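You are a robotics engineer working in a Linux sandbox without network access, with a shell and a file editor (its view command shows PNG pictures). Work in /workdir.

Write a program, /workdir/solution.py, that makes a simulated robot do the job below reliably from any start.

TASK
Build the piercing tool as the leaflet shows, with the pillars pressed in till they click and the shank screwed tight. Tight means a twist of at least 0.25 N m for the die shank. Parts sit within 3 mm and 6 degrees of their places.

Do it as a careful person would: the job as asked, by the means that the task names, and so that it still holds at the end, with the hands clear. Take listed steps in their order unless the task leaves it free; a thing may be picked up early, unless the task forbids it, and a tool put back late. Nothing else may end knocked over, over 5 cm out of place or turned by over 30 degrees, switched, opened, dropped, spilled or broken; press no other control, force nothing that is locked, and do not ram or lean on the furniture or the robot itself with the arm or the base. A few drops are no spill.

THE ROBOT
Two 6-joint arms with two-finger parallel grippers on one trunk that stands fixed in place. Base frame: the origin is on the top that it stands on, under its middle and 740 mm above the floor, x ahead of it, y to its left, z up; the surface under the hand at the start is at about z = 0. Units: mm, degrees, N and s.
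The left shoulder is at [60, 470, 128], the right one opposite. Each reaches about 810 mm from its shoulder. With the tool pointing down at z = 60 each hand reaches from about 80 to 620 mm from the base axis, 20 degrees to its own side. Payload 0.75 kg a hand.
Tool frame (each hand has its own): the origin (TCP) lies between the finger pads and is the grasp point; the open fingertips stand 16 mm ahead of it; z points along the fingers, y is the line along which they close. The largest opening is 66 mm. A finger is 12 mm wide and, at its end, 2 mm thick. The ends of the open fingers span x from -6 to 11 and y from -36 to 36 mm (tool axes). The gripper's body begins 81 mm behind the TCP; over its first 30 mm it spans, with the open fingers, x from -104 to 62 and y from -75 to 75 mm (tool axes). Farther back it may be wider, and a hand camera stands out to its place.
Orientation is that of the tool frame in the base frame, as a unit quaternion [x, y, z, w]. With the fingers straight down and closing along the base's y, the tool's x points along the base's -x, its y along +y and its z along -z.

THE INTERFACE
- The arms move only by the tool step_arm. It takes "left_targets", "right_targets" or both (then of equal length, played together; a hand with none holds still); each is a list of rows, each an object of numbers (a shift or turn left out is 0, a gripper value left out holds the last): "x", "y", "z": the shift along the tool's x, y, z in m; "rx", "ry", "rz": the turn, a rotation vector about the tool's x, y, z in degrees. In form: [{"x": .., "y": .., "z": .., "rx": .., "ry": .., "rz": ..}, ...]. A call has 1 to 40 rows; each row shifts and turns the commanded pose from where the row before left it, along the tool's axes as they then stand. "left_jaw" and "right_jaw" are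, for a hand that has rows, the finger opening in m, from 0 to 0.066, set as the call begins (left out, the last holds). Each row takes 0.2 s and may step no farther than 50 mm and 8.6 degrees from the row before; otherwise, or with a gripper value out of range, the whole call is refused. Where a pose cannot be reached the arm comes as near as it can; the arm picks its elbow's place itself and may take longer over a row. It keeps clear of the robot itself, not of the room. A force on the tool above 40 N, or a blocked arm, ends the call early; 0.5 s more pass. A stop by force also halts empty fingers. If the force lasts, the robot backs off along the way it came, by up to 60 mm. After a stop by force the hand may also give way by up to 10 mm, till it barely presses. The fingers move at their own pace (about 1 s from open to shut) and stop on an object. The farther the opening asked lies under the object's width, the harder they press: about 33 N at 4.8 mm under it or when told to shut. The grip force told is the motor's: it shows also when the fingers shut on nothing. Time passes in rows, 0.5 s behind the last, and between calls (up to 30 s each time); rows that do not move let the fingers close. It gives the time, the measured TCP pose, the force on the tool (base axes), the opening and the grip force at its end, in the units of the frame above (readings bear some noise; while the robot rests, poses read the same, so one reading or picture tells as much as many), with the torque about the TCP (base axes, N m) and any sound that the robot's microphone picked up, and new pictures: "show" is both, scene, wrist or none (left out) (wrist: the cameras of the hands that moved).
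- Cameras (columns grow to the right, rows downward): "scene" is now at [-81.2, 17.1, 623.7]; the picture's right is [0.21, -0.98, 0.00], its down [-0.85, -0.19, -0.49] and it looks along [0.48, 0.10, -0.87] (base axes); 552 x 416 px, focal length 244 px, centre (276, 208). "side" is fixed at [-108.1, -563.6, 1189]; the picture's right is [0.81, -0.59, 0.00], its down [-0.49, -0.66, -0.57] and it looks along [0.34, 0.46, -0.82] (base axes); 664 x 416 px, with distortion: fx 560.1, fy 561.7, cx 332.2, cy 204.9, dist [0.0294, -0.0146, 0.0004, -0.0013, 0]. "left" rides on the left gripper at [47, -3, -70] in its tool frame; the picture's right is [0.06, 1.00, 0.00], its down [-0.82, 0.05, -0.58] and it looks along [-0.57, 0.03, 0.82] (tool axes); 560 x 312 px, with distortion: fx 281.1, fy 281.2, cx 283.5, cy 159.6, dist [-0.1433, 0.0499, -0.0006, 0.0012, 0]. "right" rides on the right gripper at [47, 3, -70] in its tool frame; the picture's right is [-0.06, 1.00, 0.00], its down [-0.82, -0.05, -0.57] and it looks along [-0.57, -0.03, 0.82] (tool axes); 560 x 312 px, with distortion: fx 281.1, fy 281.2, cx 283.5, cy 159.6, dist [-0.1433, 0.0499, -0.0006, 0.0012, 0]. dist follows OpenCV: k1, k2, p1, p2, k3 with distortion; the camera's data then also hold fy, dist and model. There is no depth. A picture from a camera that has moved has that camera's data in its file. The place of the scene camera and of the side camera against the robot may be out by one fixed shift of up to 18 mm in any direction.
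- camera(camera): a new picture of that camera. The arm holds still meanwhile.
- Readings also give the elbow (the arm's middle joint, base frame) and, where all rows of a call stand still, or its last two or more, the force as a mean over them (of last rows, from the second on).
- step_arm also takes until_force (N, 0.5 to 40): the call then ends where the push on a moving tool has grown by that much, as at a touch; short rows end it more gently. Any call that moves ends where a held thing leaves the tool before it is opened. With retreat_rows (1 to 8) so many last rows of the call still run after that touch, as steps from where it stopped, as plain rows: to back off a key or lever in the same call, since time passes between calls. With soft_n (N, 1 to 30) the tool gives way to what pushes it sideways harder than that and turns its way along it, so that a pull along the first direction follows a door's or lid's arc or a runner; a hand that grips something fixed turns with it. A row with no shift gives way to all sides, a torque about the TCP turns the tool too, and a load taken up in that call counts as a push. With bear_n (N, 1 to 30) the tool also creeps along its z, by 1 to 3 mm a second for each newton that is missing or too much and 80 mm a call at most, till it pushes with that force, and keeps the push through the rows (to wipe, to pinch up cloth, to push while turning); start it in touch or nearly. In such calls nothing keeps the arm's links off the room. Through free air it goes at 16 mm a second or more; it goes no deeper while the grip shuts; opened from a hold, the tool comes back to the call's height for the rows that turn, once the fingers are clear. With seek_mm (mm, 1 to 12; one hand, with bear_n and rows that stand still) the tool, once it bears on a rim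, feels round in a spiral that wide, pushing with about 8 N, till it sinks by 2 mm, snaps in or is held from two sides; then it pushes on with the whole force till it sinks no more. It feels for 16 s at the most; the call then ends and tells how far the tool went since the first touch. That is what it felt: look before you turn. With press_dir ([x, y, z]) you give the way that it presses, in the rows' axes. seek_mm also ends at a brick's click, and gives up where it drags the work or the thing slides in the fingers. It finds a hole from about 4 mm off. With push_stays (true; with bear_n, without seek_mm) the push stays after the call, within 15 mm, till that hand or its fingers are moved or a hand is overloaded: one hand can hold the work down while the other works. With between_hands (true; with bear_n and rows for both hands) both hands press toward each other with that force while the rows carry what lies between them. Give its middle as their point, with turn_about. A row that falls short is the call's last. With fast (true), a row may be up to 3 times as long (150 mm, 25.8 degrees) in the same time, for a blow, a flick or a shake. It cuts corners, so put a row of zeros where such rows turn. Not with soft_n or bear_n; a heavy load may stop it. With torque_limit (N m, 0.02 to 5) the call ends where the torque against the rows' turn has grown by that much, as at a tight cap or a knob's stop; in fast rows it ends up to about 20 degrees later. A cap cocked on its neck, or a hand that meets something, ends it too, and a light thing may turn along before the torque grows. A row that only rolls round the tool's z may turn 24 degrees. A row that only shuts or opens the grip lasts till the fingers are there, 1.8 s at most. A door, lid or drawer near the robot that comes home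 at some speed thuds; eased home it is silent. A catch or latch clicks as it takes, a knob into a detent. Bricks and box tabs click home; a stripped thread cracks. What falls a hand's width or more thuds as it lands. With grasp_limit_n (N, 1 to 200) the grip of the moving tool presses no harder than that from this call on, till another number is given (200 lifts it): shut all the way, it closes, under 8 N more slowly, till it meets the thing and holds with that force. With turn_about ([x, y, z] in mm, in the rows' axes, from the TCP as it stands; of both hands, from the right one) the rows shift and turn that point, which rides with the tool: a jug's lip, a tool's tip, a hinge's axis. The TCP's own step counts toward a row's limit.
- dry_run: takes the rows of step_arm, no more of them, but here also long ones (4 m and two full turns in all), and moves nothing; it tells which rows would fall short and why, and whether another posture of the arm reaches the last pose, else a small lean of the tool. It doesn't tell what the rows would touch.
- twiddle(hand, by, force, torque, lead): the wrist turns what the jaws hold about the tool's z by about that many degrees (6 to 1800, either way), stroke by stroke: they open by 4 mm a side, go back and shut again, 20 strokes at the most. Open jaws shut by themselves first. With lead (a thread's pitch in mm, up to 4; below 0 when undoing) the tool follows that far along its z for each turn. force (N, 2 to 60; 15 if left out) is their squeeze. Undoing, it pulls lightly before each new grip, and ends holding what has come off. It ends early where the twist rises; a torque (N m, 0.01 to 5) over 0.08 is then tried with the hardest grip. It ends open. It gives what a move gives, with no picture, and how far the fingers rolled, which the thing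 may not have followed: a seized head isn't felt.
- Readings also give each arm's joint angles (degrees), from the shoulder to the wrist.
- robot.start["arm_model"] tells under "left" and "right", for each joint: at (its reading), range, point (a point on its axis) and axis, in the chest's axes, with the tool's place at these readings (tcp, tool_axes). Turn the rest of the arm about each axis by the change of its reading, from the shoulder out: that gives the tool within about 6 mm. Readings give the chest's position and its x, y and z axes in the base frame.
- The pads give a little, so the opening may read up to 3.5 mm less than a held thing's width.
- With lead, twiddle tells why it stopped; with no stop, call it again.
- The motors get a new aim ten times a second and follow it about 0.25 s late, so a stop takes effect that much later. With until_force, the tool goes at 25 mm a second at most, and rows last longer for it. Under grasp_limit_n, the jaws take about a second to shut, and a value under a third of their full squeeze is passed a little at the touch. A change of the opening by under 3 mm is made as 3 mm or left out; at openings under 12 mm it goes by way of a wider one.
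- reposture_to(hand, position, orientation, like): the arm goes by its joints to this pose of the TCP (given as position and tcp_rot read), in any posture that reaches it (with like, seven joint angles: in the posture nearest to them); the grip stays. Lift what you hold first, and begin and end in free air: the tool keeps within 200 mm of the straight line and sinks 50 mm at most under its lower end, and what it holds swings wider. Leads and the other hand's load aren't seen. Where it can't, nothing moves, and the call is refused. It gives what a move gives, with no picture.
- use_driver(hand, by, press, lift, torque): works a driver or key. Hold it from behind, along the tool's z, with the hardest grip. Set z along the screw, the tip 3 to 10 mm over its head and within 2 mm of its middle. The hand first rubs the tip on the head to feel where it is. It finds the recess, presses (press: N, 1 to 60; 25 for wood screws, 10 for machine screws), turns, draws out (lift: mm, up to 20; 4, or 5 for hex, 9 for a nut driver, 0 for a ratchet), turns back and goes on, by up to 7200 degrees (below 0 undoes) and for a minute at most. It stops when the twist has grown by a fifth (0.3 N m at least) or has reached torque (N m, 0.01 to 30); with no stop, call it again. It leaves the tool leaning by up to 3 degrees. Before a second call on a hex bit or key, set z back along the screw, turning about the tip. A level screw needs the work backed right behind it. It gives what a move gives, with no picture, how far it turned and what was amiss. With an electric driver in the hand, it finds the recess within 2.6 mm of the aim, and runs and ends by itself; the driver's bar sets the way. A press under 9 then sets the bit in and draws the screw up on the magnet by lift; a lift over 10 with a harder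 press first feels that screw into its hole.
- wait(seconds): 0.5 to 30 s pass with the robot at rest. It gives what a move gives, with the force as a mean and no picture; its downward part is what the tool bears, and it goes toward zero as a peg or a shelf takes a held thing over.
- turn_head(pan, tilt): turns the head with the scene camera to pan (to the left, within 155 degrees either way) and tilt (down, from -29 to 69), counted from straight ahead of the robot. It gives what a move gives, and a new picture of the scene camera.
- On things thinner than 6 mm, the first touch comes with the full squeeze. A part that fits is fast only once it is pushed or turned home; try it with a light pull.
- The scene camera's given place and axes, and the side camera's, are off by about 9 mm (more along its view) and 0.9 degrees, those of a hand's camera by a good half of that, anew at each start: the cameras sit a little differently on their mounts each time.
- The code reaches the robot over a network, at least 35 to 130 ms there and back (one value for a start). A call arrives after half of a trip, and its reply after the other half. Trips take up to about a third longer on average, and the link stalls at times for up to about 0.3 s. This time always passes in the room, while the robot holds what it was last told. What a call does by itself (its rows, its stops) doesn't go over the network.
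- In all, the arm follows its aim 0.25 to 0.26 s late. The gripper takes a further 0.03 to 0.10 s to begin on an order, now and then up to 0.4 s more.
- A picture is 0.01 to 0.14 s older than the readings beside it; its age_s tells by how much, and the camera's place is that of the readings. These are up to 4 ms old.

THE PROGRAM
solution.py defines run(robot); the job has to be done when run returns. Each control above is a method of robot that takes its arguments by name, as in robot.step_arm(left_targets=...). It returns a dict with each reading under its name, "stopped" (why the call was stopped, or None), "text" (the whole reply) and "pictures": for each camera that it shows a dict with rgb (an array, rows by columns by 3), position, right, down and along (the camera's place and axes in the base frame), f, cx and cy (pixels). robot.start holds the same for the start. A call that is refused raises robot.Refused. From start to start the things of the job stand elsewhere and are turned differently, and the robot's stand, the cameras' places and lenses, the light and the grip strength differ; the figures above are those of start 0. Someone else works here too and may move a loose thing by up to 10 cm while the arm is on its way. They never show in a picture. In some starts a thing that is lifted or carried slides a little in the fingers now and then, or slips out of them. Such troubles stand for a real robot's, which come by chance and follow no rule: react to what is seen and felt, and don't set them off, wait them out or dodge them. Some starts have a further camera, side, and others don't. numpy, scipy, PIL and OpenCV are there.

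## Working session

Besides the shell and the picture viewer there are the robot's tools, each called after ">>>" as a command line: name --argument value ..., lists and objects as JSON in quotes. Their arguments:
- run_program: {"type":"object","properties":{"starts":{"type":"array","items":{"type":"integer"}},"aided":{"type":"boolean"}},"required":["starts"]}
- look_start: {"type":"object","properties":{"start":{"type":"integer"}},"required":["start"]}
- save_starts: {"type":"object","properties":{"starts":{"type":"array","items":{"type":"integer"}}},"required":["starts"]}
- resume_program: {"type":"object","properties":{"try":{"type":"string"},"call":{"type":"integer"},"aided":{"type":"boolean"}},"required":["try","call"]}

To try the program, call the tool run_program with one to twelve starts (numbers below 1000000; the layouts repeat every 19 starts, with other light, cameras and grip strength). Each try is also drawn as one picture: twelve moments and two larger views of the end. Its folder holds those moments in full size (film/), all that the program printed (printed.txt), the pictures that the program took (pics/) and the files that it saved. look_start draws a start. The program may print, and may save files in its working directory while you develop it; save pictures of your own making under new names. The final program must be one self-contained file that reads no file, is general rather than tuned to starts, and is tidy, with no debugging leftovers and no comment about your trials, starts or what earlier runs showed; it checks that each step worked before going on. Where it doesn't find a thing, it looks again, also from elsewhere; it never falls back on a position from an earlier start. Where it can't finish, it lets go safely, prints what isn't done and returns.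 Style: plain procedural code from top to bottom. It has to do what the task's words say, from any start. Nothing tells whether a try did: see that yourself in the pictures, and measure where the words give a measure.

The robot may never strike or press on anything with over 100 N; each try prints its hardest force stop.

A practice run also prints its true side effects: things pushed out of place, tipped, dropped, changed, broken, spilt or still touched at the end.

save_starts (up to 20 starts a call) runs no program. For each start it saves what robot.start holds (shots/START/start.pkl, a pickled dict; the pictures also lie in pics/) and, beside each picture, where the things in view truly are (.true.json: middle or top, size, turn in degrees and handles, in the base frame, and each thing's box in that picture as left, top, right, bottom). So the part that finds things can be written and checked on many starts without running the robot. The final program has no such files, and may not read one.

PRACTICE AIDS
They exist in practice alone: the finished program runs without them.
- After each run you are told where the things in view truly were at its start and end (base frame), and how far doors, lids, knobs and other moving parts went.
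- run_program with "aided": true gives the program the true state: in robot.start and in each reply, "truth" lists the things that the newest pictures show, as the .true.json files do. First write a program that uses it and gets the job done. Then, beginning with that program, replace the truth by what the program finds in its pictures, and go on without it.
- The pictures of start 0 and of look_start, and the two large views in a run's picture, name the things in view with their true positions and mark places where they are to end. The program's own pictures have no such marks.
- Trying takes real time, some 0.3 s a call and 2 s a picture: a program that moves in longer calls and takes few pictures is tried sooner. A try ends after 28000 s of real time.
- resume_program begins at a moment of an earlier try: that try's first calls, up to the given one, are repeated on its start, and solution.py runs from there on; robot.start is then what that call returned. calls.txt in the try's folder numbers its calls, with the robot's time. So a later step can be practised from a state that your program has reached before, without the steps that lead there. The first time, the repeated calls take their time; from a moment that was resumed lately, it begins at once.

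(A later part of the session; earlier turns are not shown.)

```bash
cd /workdir; cat src/f_job.py src/z_dbg.py src/t1.py src/t3.py dev/build.sh dev/s2.py dev/s3.py dev/p2.py dev/replay.py dev/mont.py
```

```text
# ---------------------------------------------------------------- the job

def step(name, places, guide, seat, mouth, clear=0.0, drop=0.0):
    """Heights are those of the part's foot: `mouth` where it meets its guide, `seat` at home.

    `clear` is the height of anything taller that it has to pass. Where the fingers cannot
    follow all the way, they let go `drop` above the seat.
    """
    return Record(name=name, places=places, guide=guide, seat=seat, mouth=mouth,
                  clear=max(clear, mouth), drop=drop)


def twins(x, y):
    return [(x, y), (-x, -y)]


STEPS = [step('dowel', twins(32, 12), 'shoe', 10, 24),
         step('block', [(0, 0)], 'shoe', 24, 60),
         step('button', twins(15, 0), 'block', 24, 40, drop=2),
         step('bridge', [(0, 0)], 'shoe', 40, 52),
         step('pillar', twins(64, 0), 'shoe', 4, 24, drop=1.5),
         step('spring', twins(64, 0), 'shoe', 24, 104),
         step('bush', twins(64, 0), 'shoe', 64, 104),
         step('plate', [(0, 0)], 'shoe', 68.2, 87, clear=104),
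         step('punch', twins(15, 0), 'plate', 50.2, 80.2, drop=1),
         step('shank', [(0, 0)], 'plate', 88.2, 102.2)]


def named(name):
    return [part for part in world.parts if part.name == name]


def spot_for(task, place):
    """The frame at table level under a place of the tool, which rides with the part that guides."""
    guide = named(task.guide)[0]
    where = inverse(pose_of(world.shoe)) @ pose_of(guide)
    pose = shift(*carry(where @ about(Z, 180 * (where[X, X] < 0)), [(*place, 0)])[0, :2])
    return Record(on=guide, pose=inverse(where) @ pose, place=place)


def next_move(task, places):
    """The first move of the best way to share the loose parts out among the open places."""
    parts = [part for part in named(task.name) if part.place is None]
    low = task.seat + task.drop
    moves = [[plan_move(part, Record(on=spot_for(task, place), pose=shift(z=low)), task.clear + 12 - low)
              for part in parts] for place in places]
    shares = [[row[(first + number) % len(parts)] for number, row in enumerate(moves)]
              for first in range(len(parts))]
    share = min(shares, key=lambda share: sum(min(move.total, 100) for move in share))
    move = min(share, key=lambda move: move.total)
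    if move.total == np.inf:
        raise Trouble(f'no hand can take the {task.name} to its place')
    return move


def advance(task, places):
    """Takes one part a step nearer to one of the open places."""
    move = next_move(task, places)
    arm, part = move.arm, move.part
    log('====', task.name, arm.name, move.tilt, '%.1f' % move.cost, 'relay' if move.spot.on is None else '', 't', world.reply['time'])
    make_room(arm)
    pick(arm, part, move.grip)
    log('closed', arm.opening)
    lift(arm, rise_of(part))
    if move.spot.on is None:
        set_down(arm, Record(on=None, pose=move.spot.pose @ about(Z, move.turn)))
        log('set down', true_on_shoe(part))
        return
    home = move.spot.on
    spot = Record(on=home, pose=about(Z, move.turn), swing=move.swing)
    travel(arm, holding_at(part, spot, z=task.clear + 14))
    look_in_hand(arm)
    world.sounds.clear()
    if part.name == 'shank':
        move_foot(arm, spot, 0, 0, task.mouth + 6, 4)
        look_in_hand(arm)
        move_foot(arm, spot, 0, 0, task.mouth + 4)
        settle(arm, holding_at(part, spot, z=task.mouth + 4), part.pose[:3, 3], 0.7, 2)
        move_foot(arm, spot, 0, 0, task.mouth - 1, push=0)
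        sink(arm, spot, task.seat, 4, 2.5)
    else:
        thread(arm, spot, task.mouth, 4)
        log('threaded')
        lower(arm, spot, task.seat + task.drop)
    h = foot_of(part, spot)[Z]
    let_go(arm, home.on)
    put(part, home.on, home.pose @ spot.pose @ shift(z=h - task.drop / 2), [0.4, 0.4, 2.5, 2.5, 2.5, 0.5])
    back_off(arm, part)
    inspect(arm, part)
    log('placed', part.name, 'tilt', move.tilt, 'h %.1f' % h, foot_of(part, home), true_on_shoe(part))
    if part.name == 'pillar' and 'snap' not in world.sounds:
        log('PRESS', press(part))
        loosen(part, [0.2, 0.2, 1.5, 1, 1, 0])
    if part.name == 'shank':
        snapshot('screw')
        screw(part, home.on)
        back_off(arm, part)
    part.place = home.place

# ================================================================ development only
import pickle, time
np.set_printoptions(suppress=True, precision=2, linewidth=200)
NAMES = {'die shoe':'shoe','die block':'block','stripper bridge':'bridge','punch plate':'plate','dowel pin':'dowel','die button':'button','die spring':'spring','pillar bush':'bush','piercing punch':'punch','die shank':'shank','guide pillar':'pillar'}
def truth_poses(truth):
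    out = [(NAMES[t['name']], shift(*t['centre'][:2], t['foot_top_z'][0]) @ about(Z, t['yaw'])) for t in truth]
    d = [t for t in truth if t['name'] == 'dowel pin']
    T = shift(*np.mean([t['centre'][:2] for t in d], 0), 0) @ about(Z, d[0]['yaw'] + 90)
    return out + [('rack', T), ('pillar', T @ shift(48, -23, 6))]
def from_truth(truth, noise=0.0, doubt=2.0):
    rng = np.random.default_rng(1)
    for name, T in truth_poses(truth):
        part = [p for p in world.parts if p.name == name and p.pose is None][0]
        T = T @ twist(noise * rng.standard_normal(6) * [1, 1, 0, 0, 0, 1])
        if name in ('dowel', 'pillar'): put(part, None, T, [doubt, doubt, 0.2, 1, 1, 0.1])
        else: put(part, None, T, [doubt, doubt, 0.05, 0.03, 0.03, 0.1 if part.kind.round else doubt])
def overlay(arm, view, zoom=2):
    im = cv2.resize((255 * (np.clip(view.image[:, :, ::-1] - 12, 0, 255) / 255.) ** 0.7).astype(np.uint8), None, fx=zoom, fy=zoom, interpolation=cv2.INTER_CUBIC)
    m = cv2.resize(view.free, None, fx=zoom, fy=zoom, interpolation=cv2.INTER_NEAREST)
    cv2.drawContours(im, cv2.findContours(m, cv2.RETR_LIST, cv2.CHAIN_APPROX_NONE)[0], -1, (120, 60, 0), 1)
    into = inverse(hand_pose(arm) @ arm.camera)
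    P = [(p, into @ pose_of(p)) for p in placed_parts()]
    for p, T in P:
        e = visible_edges(view, p.kind, T, [(o.kind, U) for o, U in P if o is not p])
        if not len(e): continue
        u = project(view, carry(T, e[:, :3]))
        for q in u: cv2.circle(im, tuple((((q + .5) * zoom - .5) * 8).round().astype(int)), 8, (0, 0, 255) if is_good(p.fit) else (255, 0, 255), -1, cv2.LINE_AA, 3)
        if p.fit is not None: cv2.putText(im, '%.2f' % p.fit.share, tuple((u.max(0) * zoom).astype(int)), 0, 0.4, (255, 255, 0))
    return im
def fits():
    return ' '.join('%s:%.2f/%.1f/%.1f' % (p.name, p.fit.share, p.fit.spread, p.fit.surprise) for p in world.parts if p.fit is not None)

DBG = Record(log=[], n=0, truth=None)
def log(*a):
    with open('log.txt', 'a') as f: print(' '.join(' '.join(map(str, a)).split()).replace('[ ', '[').replace(' ]', ']'), file=f)
class Spy:
    def __init__(self, robot): self.robot = robot; self.start = robot.start; self.Refused = robot.Refused; pickle.dump(robot.start, open('start.pkl', 'wb'))
    def __getattr__(self, name):
        def call(**kw):
            r = getattr(self.robot, name)(**kw); DBG.n += 1
            if r.get('truth'): DBG.truth = r['truth']
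            extra = {k: v for k, v in r.items() if not any(k.startswith(p) for p in ('left_', 'right_', 'chest', 'head pan', 'left joints', 'right joints')) and k not in ('time', 'text', 'pictures', 'truth', 'stops so far') and not k.startswith('stopped in') and v}
            if extra: log('   !', DBG.n, name, extra)
            DBG.log.append(dict(n=DBG.n, call=name, kw=kw, r={k: v for k, v in r.items() if k != 'pictures'}))
            return r
        return call
class _P(pickle.Pickler):
    def persistent_id(self, o): return 'R' if o is Record else None
class _U(pickle.Unpickler):
    def persistent_load(self, o): return Record
def snapshot(tag=''):
    log('SNAP', DBG.n, tag)
    with open('snap%d.pkl' % DBG.n, 'wb') as f: _P(f).dump(({k: v for k, v in world.__dict__.items() if k not in ('robot', 'reply')}, DBG.n, DBG.truth, getattr(DBG, 'shoe', None)))
def restore(robot):
    import glob, os
    if robot.start['time'] == 0: return False
    for line in open('/workdir/dev/resume.txt'):
        d, n = line.split()
        t = [float(l.split()[1]) for l in open('/workdir/runs/%s/calls.txt' % d) if l.split()[0] == n][0]
        if abs(t - robot.start['time']) < 0.11: break
    else: raise RuntimeError('no snapshot')
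    w, DBG.n, DBG.truth, DBG.shoe = _U(open('/workdir/runs/%s/snap%s.pkl' % (d, n), 'rb')).load()
    world.__dict__.update(w); world.robot = Spy(robot); take_in(robot.start)
    for p in world.parts: p.kind = KINDS[p.name]
    return True
def on_shoe(part): return inverse(pose_of(world.shoe)) @ pose_of(part)
def true_on_shoe(part):
    """true foot place on the shoe (x, y, z), tilt, yaw of the nearest thing of that name"""
    c = carry(pose_of(part), [(0, 0, part.kind.height / 2)])[0]
    T = [t for t in DBG.truth or [] if NAMES.get(t['name']) == part.name]
    if not T or getattr(DBG, 'shoe', None) is None: return '?'
    t = min(T, key=lambda t: length(np.array(t['centre']) - c))
    if length(np.array(t['centre']) - c) > 25: return '?'
    S = inverse(DBG.shoe); e = carry(inverse(pose_of(world.shoe)), [c])[0]
    return 'err %s z %.0f tilt %.0f/%.1f' % ((e - carry(S, [t['centre']])[0]).round(1), t['foot_top_z'][0], t['tilt'], lean(pose_of(part))) + ('' if part.kind.round else ' yaw %.1f/%.1f' % ((t['yaw'] - heading(DBG.shoe) + 90) % 180 - 90, (heading(on_shoe(part)) + 90) % 180 - 90))
_drive = drive
def drive(arm, path, jaw=None, rest=1, push=None, shake=0.0):
    a0 = arm.angles; done = _drive(arm, path, jaw, rest, push, shake)
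    T = hand_pose(arm); R = about(Z, arm.angles[0])[:3, :3]; miss = (T[:3, 3] - hand_pose(arm, path[-1])[:3, 3]) @ R
    DBG.log[-1].update(arm=arm.name, q0=a0, goal=path[-1], path=np.array(path), q=arm.angles, aim=arm.aim, push=push, load=arm.load, held=arm.held and arm.held.name)
    more = ''
    if arm.held and length(on_shoe(arm.held)[:2, 3]) < 72: more = 'foot %s %s' % (on_shoe(arm.held)[:3, 3].round(1), true_on_shoe(arm.held))
    log('  ', DBG.n, arm.name[0], 'n%d' % len(path), '' if more else T[:3, 3].round(0), 'miss', miss.round(1), 'F', (arm.force @ R).round(0), 'Mz %.2f' % arm.torque[Z] if getattr(DBG, 'tag', '') == 'shank' else '', 'w', arm.opening, '' if push is None else 'push %.1f' % push, more)
    return done
_study = study
def study(arm, view):
    b = hand_pose(arm); _study(arm, view)
    log('  ', DBG.n, 'LOOK', arm.name[0], between(b, hand_pose(arm)).round(1), true_on_shoe(arm.held) if arm.held else '', fits())
    im = overlay(arm, view, 1.5); cv2.putText(im, '%d %s' % (DBG.n, getattr(DBG, 'tag', '')), (5, 455), 0, 0.7, (0, 255, 255), 2)
    cv2.imwrite('o%04d.jpg' % DBG.n, im)
def truth_of(name):
    return [(t['centre'], t['foot_top_z'], t['tilt'], t['yaw']) for t in DBG.truth or [] if NAMES.get(t['name']) == name]
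def dump(): pickle.dump(DBG.log, open('log.pkl', 'wb'))
def aided_start(robot):
    set_up(Spy(robot)); DBG.truth = robot.start['truth']
    for arm in world.arms:
        arm.camera = find_fingers(arm, robot.start['pictures'][arm.name])[0]
        take_aim(arm)
    from_truth(robot.start['truth'], 1.0, 3.0); DBG.shoe = [T for n, T in truth_poses(robot.start['truth']) if n == 'shoe'][0]
    R = world.rack.pose
    world.clutter = [(kind([rod(45, 0, 60), rod(28, 60, 300)], []), shift(-5, 0)),
                     (kind([slab(50, 900, 0, 400)], []), shift(R[X, 3] + 235, 0) @ about(Y, 15) @ shift(z=-20)),
                     (kind([slab(70, 250, 0, 100)], []), R @ shift(30, -420))]
    s = world.shoe.pose[:3, 3]
    for arm in world.arms: park(arm)
    for arm in world.arms:
        for k, (d, z, turn) in enumerate(((90, 230, 0), (60, 170, 40), (140, 200, -40))):
            v = s[:2] - arm.shoulder[:2, 3]; r = min(length(v) - d, 480); p = arm.shoulder[:2, 3] + v / length(v) * r
            travel(arm, over(arm, *p, z, 10, turn)); look(arm)
        park(arm)
def truth_poses2(truth): return [(NAMES[t['name']], shift(*t['centre'][:2], t['foot_top_z'][0]) @ about(Z, t['yaw'])) for t in truth]
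def cheat(part):
    for arm in world.arms: park(arm)
    take_in(world.robot.step_arm(left_targets=[{}], show='scene'))
    T = [T for n, T in truth_poses2(DBG.truth) if n == part.name and all(length(T[:3, 3] - pose_of(o)[:3, 3]) > 10 for o in placed_parts() if o.name == n)]
    log('CHEAT', part.name, truth_of(part.name)); lay(part, min(T, key=lambda T: length(T[:3, 3] - part.last_seen)), 2)
def run(robot):
    try:
        if not restore(robot): aided_start(robot); world.step = 0; world.troubles = 0
        while world.step < len(STEPS):
            task = STEPS[world.step]
            places = [p for p in task.places if all(q.place != p for q in named(task.name))]
            if not places: world.step += 1; continue
            snapshot(task.name); DBG.tag = task.name
            try: advance(task, places)
            except Trouble as e:
                log('TROUBLE', e); print('TROUBLE', DBG.n, e); world.troubles += 1
                if world.troubles > 2 or any(a.held for a in world.arms): break
                for a in world.arms:
                    if hand_pose(a)[Z, 3] < 150: glide(a, hand_pose(a) @ shift(z=-40))
                for p in world.parts:
                    if p.pose is None: cheat(p)
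        else:
            for arm in world.arms: park(arm)
        snapshot('end')
    finally:
        dump()
SURVEY = [(340, 130), (210, 170), (130, 240), (90, 330), (210, 340), (350, 300), (170, 470), (370, 470)]
def run(robot):
    set_up(Spy(robot)); out = []
    for arm in world.arms:
        arm.camera = find_fingers(arm, robot.start['pictures'][arm.name])[0]
        take_aim(arm)
    for arm in world.arms: park(arm)
    for arm in world.arms:
        for x, y in SURVEY:
            travel(arm, over(arm, x, y * arm.side, 220, -12))
            send(arm, [arm.aim], show='wrist')
            out.append((arm.name, arm.angles, arm.opening, world.reply['pictures'][arm.name], world.reply.get('truth')))
        park(arm)
    take_in(world.robot.step_arm(left_targets=[{}], show='scene'))
    pickle.dump((out, world.reply['pictures']['scene'], world.reply.get('truth')), open('survey.pkl', 'wb'))
#!/bin/bash
# usage: build.sh files...   (names in src without .py)
cd /workdir/src; for f in "$@"; do cat $f.py; done > /workdir/solution.py; python -m py_compile /workdir/solution.py
import sys, json, glob, pickle, time
exec(''.join(open('/workdir/src/%s.py' % f).read() for f in 'a_base b_see c_move d_plan z_dbg'.split()))
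def load_survey(d):
    st = pickle.load(open(d + '/start.pkl', 'rb')); out, scene, T = pickle.load(open(d + '/survey.pkl', 'rb'))
    set_up(Record(start=st))
    for arm in world.arms: arm.camera = find_fingers(arm, st['pictures'][arm.name])[0]
    return st, out
if __name__ == '__main__':
    S = {}
    for d in sorted(glob.glob('/workdir/runs/021_*')):
        st, out = load_survey(d); from_truth(st['truth'], 0, 1)
        for rep in range(2):
          for name, q, w, pic, _ in out:
            arm = world.arms[name == 'right']; arm.angles, arm.opening = q, w
            view = hand_view(arm, pic); _study(arm, view)
            if not rep: continue
            L = np.log(view.image); F = np.dstack([L[..., 0] - L[..., 1], L[..., 2] - L[..., 1], L.mean(2)])
            into = inverse(hand_pose(arm) @ arm.camera)
            cells = grid(np.arange(100, 480, 7), np.arange(-250, 500, 7), [0]); p = carry(into, cells); u = project(view, p); ok = in_sight(view, u) & (p[:, Z] > 0)
            if ok.sum() < 200: continue
            tab = sample(F, u[ok][None])[0]; med = np.median(tab, 0)
            S.setdefault('table', []).append(tab[::20] - med); S.setdefault('med', []).append(np.r_[int(d.split('start')[1]), name == 'right', med][None])
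            for part in placed_parts():
                if part.fit is None: continue
                m = np.zeros_like(view.free); T = into @ pose_of(part)
                for so in part.kind.solids: cv2.fillConvexPoly(m, cv2.convexHull(project(view, carry(T, surface_of(Record(solids=[so])))).round().astype(np.int32)), 1)
                m = cv2.erode(m, np.ones((3, 3), np.uint8)) & view.free
                x = F[m > 0]
                if len(x): S.setdefault(part.name, []).append(x[np.random.randint(len(x), size=40)] - med); S.setdefault('share_' + part.name, []).append([[part.fit.share, part.fit.count]])
    S = {k: np.vstack(v) for k, v in S.items()}; pickle.dump(S, open('/tmp/col.pkl', 'wb'))
    for k, v in S.items():
        if k != 'med': print(k, len(v), *np.percentile(v, [10, 50, 90], axis=0).T)
    M = S['med']
    for s in np.unique(M[:, 0])[:5]:
        for a in (0, 1): x = M[(M[:, 0] == s) & (M[:, 1] == a), 2:]; print(s, a, x.mean(0), x.std(0))
exec(open('/workdir/dev/s2.py').read().split("if __name__")[0]); exec(open('/workdir/src/d_find.py').read())
for d in sys.argv[1:]:
    st, out = load_survey('/workdir/runs/021_start' + d); TP = truth_poses(st['truth']); t0 = time.time(); shots = []
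    for name, q, w, pic, _ in out:
        arm = world.arms[name == 'right']; arm.angles, arm.opening = q, w
        shots.append(Record(arm=arm, angles=q, view=hand_view(arm, pic)))
    for arm in world.arms: arm.table_hue = table_hue([s for s in shots if s.arm is arm])
    def err(part): return min(length(T[:2, 3] - part.pose[:2, 3]) for n, T in TP if n == part.name)
    def note(part, strength, score): N.append((err(part) < 22, strength, score))
    line_ = []
    for part in world.parts:
        if part.pose is not None: continue
        N = []; find(part, shots)
        g = [n for n in N if n[0]]; b = [n for n in N if not n[0]]
        line_.append('%s %s %.2f/%.2f' % (part.name[:4], 'MISS' if part.pose is None else ('%.0f' % err(part) if err(part) < 22 else 'WRONG'), max([n[2] for n in g] + [0]), max([n[2] for n in b] + [0])))
        if part is world.rack and part.pose is not None:
            for name, x in (('dowel', 0), ('pillar', 48)):
                for p, y in zip([p for p in world.parts if p.name == name], (23, -23)): put(p, world.rack, shift(x, y, 6), [0.6, 0.6, 0.2, 1, 1, 0.1])
            line_.append('yaw %.0f' % ((heading(part.pose) - heading([T for n, T in TP if n == 'rack'][0]) + 180) % 360 - 180))
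    world.seen = np.zeros(TABLE.shape[:2], bool); world.empty = np.zeros((LEVELS,) + TABLE.shape[:2], bool); t1 = time.time(); map_clutter(shots)
    H = (world.room == 0).sum(0); im = cv2.applyColorMap((H * 15).astype(np.uint8), cv2.COLORMAP_TURBO); im[H == 0] = 255; im[~world.seen] = 160
    for n, T in TP: cv2.circle(im, (int(T[0, 3] / 3), int((T[1, 3] + 660) / 3)), 2, (0, 0, 0), -1)
    cv2.imwrite('/tmp/map%s.png' % d, im.transpose(1, 0, 2)[::-1, ::-1]); pickle.dump((world.room, [(p.name, p.pose, p.on is not None) for p in world.parts]), open('/tmp/room%s.pkl' % d, 'wb'))
    line_ = [l for l in line_ if 'MISS' in l or 'WRONG' in l] + ['map %.0fs' % (time.time() - t1)]
    print(d, '%.0fs' % (time.time() - t0), ' '.join(line_), flush=True)
exec(open('/workdir/dev/p1.py').read().split("if __name__")[0]); exec(open('/workdir/src/f_job.py').read())
for s in map(int, sys.argv[1:]):
    st, T = load(s); t0 = time.time()
    set_up(Record(start=st)); from_truth(T)
    R = world.rack.pose
    world.clutter = [(kind([rod(45, 0, 60), rod(28, 60, 300)], []), shift(-5, 0)),
                     (kind([slab(50, 900, 0, 400)], []), shift(R[X, 3] + 235, 0) @ about(Y, 15) @ shift(z=-20)),
                     (kind([slab(70, 250, 0, 100)], []), R @ shift(30, -420))]
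    out = []
    for task in STEPS:
        places = list(task.places)
        for k in range(6):
            if not places: break
            try: m = next_move(task, places)
            except Trouble: out.append('**' + task.name); m = None; p = [p for p in named(task.name) if not p.place][0]; p.place = places.pop(); put(p, world.shoe, shift(*p.place, task.seat), np.ones(6)); continue
            out.append('%s%s%d%s' % (task.name[:3], m.arm.name[0].upper(), m.tilt, '' if m.cost < 4 else '(%.0f)' % m.cost) + ('>' if m.spot.on is None else ''))
            if m.spot.on is None: put(m.part, None, m.spot.pose, np.ones(6))
            else: m.part.place = m.spot.on.place; put(m.part, world.shoe, shift(*m.part.place, task.seat), np.ones(6)); places.remove(m.part.place)
    a, *r = plan_strokes(named('shank')[0], pose_of(named('plate')[0]) @ shift(z=20))
    print(s, ' '.join(out), a.name, r[0], r[1] - r[2], '%.0fs' % (time.time() - t0), flush=True)
"""replay.py RUN : replays a run with its own program and dumps every look with a held part to dev/held/RUN.pkl"""
import sys, os, glob, json, pickle, numpy as np, cv2, tempfile
run = sys.argv[1]; D = '/workdir/runs/' + run
L = pickle.load(open(D + '/log.pkl', 'rb'))
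files = sorted(glob.glob(D + '/pics/*.png'), key=lambda f: (int(os.path.basename(f).split('_')[0]), f))
def picture(f):
    j = json.load(open(f[:-4] + '.json')); j['rgb'] = cv2.imread(f)[:, :, ::-1].copy(); j['file'] = f; return j
first = [f for f in files if os.path.basename(f).startswith('000_')]; rest = [f for f in files if f not in first]
start = pickle.load(open(D + '/start.pkl', 'rb')) if os.path.exists(D + '/start.pkl') else pickle.load(open('/workdir/shots/%d/start.pkl' % int(sys.argv[1].split('start')[1]), 'rb'))
class End(BaseException): pass
class Fake:
    Refused = KeyError
    def __init__(s): s.start = start; s.n = 0
    def __getattr__(s, name):
        def call(**kw):
            if s.n >= len(L): raise End()
            e = L[s.n]; s.n += 1; assert e['call'] == name and e['kw'].get('show') == kw.get('show'), (s.n, name, e['call'])
            r = dict(e['r']); r['pictures'] = {}
            if kw.get('show'):
                f = rest.pop(0); r['pictures'][os.path.basename(f)[:-4].split('_')[1]] = picture(f)
            return r
        return call
os.chdir(tempfile.mkdtemp())
exec(open(D + '/solution.py').read())
if 'truth' not in start:
    T = {}
    for f in sorted(glob.glob('/workdir/shots/%s/pics/*.true.json' % sys.argv[1].split('start')[1])):
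        for t in json.load(open(f))['things']: T[(t['name'], tuple(t['centre']))] = t
    start['truth'] = pickle.load(open(D + '/start_truth.pkl', 'rb')) if os.path.exists(D + '/start_truth.pkl') else list(T.values())
OUT = []
def study(arm, view):
    if arm.held:
        part = arm.held; into = inverse(hand_pose(arm) @ arm.camera); sl = np.ix_(part.slot, part.slot)
        rec = dict(n=DBG.n, file=world.reply['pictures'][arm.name]['file'], camera=arm.camera, opening=arm.opening, name=part.name, pose=part.pose.copy(), doubt=world.doubt[sl].copy(), hand=hand_pose(arm))
    _study(arm, view)
    if arm.held:
        into = inverse(hand_pose(arm) @ arm.camera)
        rec.update(after=part.pose.copy(), hand=hand_pose(arm), others=[(p.name, into @ pose_of(p)) for p in placed_parts() if p is not part], truth=true_on_shoe(part))
        OUT.append(rec)
snapshot = lambda tag='': None
dump = lambda: None
try: globals()['run'](Fake())
except (End, AssertionError, Trouble) as e: print('ended', repr(e))
os.makedirs('/workdir/dev/held', exist_ok=True)
pickle.dump(OUT, open('/workdir/dev/held/%s.pkl' % os.path.basename(D), 'wb')); print(D, len(OUT), DBG.n, len(L))
import sys, cv2, numpy as np, glob
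# usage: mont.py RUN out cols crop(x0,y0,x1,y1|all) n...
run, out, cols, crop = sys.argv[1:5]; cols = int(cols)
ims = []
for n in sys.argv[5:]:
    im = cv2.imread('/workdir/runs/%s/o%04d.jpg' % (run, int(n)))
    if crop != 'all':
        x0, y0, x1, y1 = map(int, crop.split(',')); im = im[y0:y1, x0:x1].copy()
        s = 1400 / cols / im.shape[1]; im = cv2.resize(im, None, fx=s, fy=s, interpolation=cv2.INTER_CUBIC)
        cv2.putText(im, n, (5, 20), 0, 0.7, (0, 255, 255), 2)
    ims.append(im)
while len(ims) % cols: ims.append(0 * ims[0])
cv2.imwrite('/workdir/v/%s.png' % out, np.vstack([np.hstack(ims[i:i + cols]) for i in range(0, len(ims), cols)]))
```

View /workdir/start0/pics/000_scene.png

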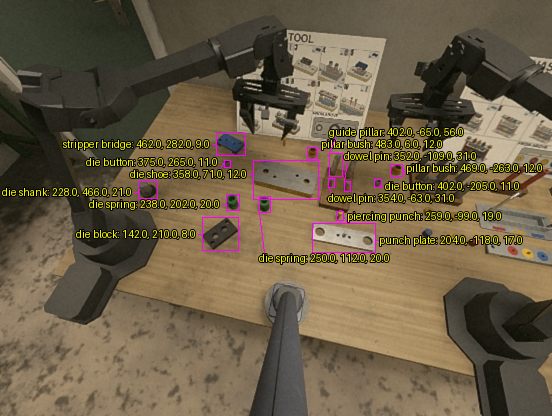

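```bash
cd /workdir; ls v | tail -50; ls runs | tr '\n' ' '; ls /tmp/map*.png /tmp/room*.pkl; cat dev/p1.py | head -20; cat start0/pics/000_scene.true.json 2>/dev/null | head -c 1500; ls start0/pics shots/0/pics
```

```text
a.png
b.png
c.png
m0.png
m12.png
m18.png
m6.png
002_start1 003_start3 004_start3 005_start3 006_start0 006_start3 007_start0 008_start1 009_start1 010_start2 011_start0 012_start0 013_start0 013_start1 013_start2 014_start0 014_start1 015_start0 016_start0 016_start1 017_start0 017_start1 017_start2 017_start4 018_start0 018_start1 018_start2 018_start4 018_start5 018_start7 019_start0 019_start10 019_start12 019_start4 019_start6 019_start7 020_start0 020_start1 020_start15 020_start3 021_start100 021_start101 021_start102 021_start103 021_start104 021_start105 021_start106 021_start95 021_start96 021_start97 021_start98 021_start99 sol020.py /tmp/map100.png
/tmp/map101.png
/tmp/map102.png
/tmp/map103.png
/tmp/map104.png
/tmp/map105.png
/tmp/map106.png
/tmp/map95.png
/tmp/map96.png
/tmp/map97.png
/tmp/map98.png
/tmp/map99.png
/tmp/room100.pkl
/tmp/room101.pkl
/tmp/room102.pkl
/tmp/room103.pkl
/tmp/room104.pkl
/tmp/room105.pkl
/tmp/room106.pkl
/tmp/room95.pkl
/tmp/room96.pkl
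/tmp/room97.pkl
/tmp/room98.pkl
/tmp/room99.pkl
import sys, json, glob, pickle, time
exec(''.join(open('/workdir/src/%s.py' % f).read() for f in 'a_base b_see c_move d_plan e_hands z_dbg'.split()))
def load(s):
    st = pickle.load(open('/workdir/shots/%d/start.pkl' % s, 'rb'))
    T = {}
    for f in sorted(glob.glob('/workdir/shots/%d/pics/*.true.json' % s)):
        j = json.load(open(f)); j = j if isinstance(j, list) else j['things']
        for t in j: T[(t['name'], tuple(t['centre']))] = t
    return st, list(T.values())
if __name__ == '__main__':
  for s in range(19):
    st, T = load(s)
    sh = [t for t in T if t['name'] == 'die shoe'][0]
    out = []
    for t in T:
        if t['name'] in ('die shoe', 'die block', 'stripper bridge', 'punch plate', 'die shank'):
            c = np.array(t['centre'][:2]); o = []
            for y in (470, -470):
                v = c - [60, y]; o.append('%d/%d' % (length(v), abs((np.degrees(np.arctan2(v[1], v[0])) - t['yaw'] + 90) % 180 - 90)))
            out.append(NAMES[t['name']][:5] + ' ' + ' '.join(o))
shots/0/pics:
000_left.json
000_left.png
000_left.true.json
000_right.json
000_right.png
000_right.true.json
000_scene.json
000_scene.png
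000_scene.true.json
000_side.json
000_side.png
000_side.true.json

start0/pics:
000_left.json
000_left.png
000_right.json
000_right.png
000_scene.json
000_scene.png
000_side.json
000_side.png
```

```bash
cd /workdir; python -c "
import cv2, numpy as np
ims=[cv2.imread('/tmp/map%d.png'%s) for s in range(95,107)]
ims=[cv2.copyMakeBorder(i,2,2,2,2,0) for i in ims]
cv2.imwrite('v/a.png',np.vstack([np.hstack(ims[i:i+3]) for i in range(0,12,3)]))"
```

```text
(no output)
```

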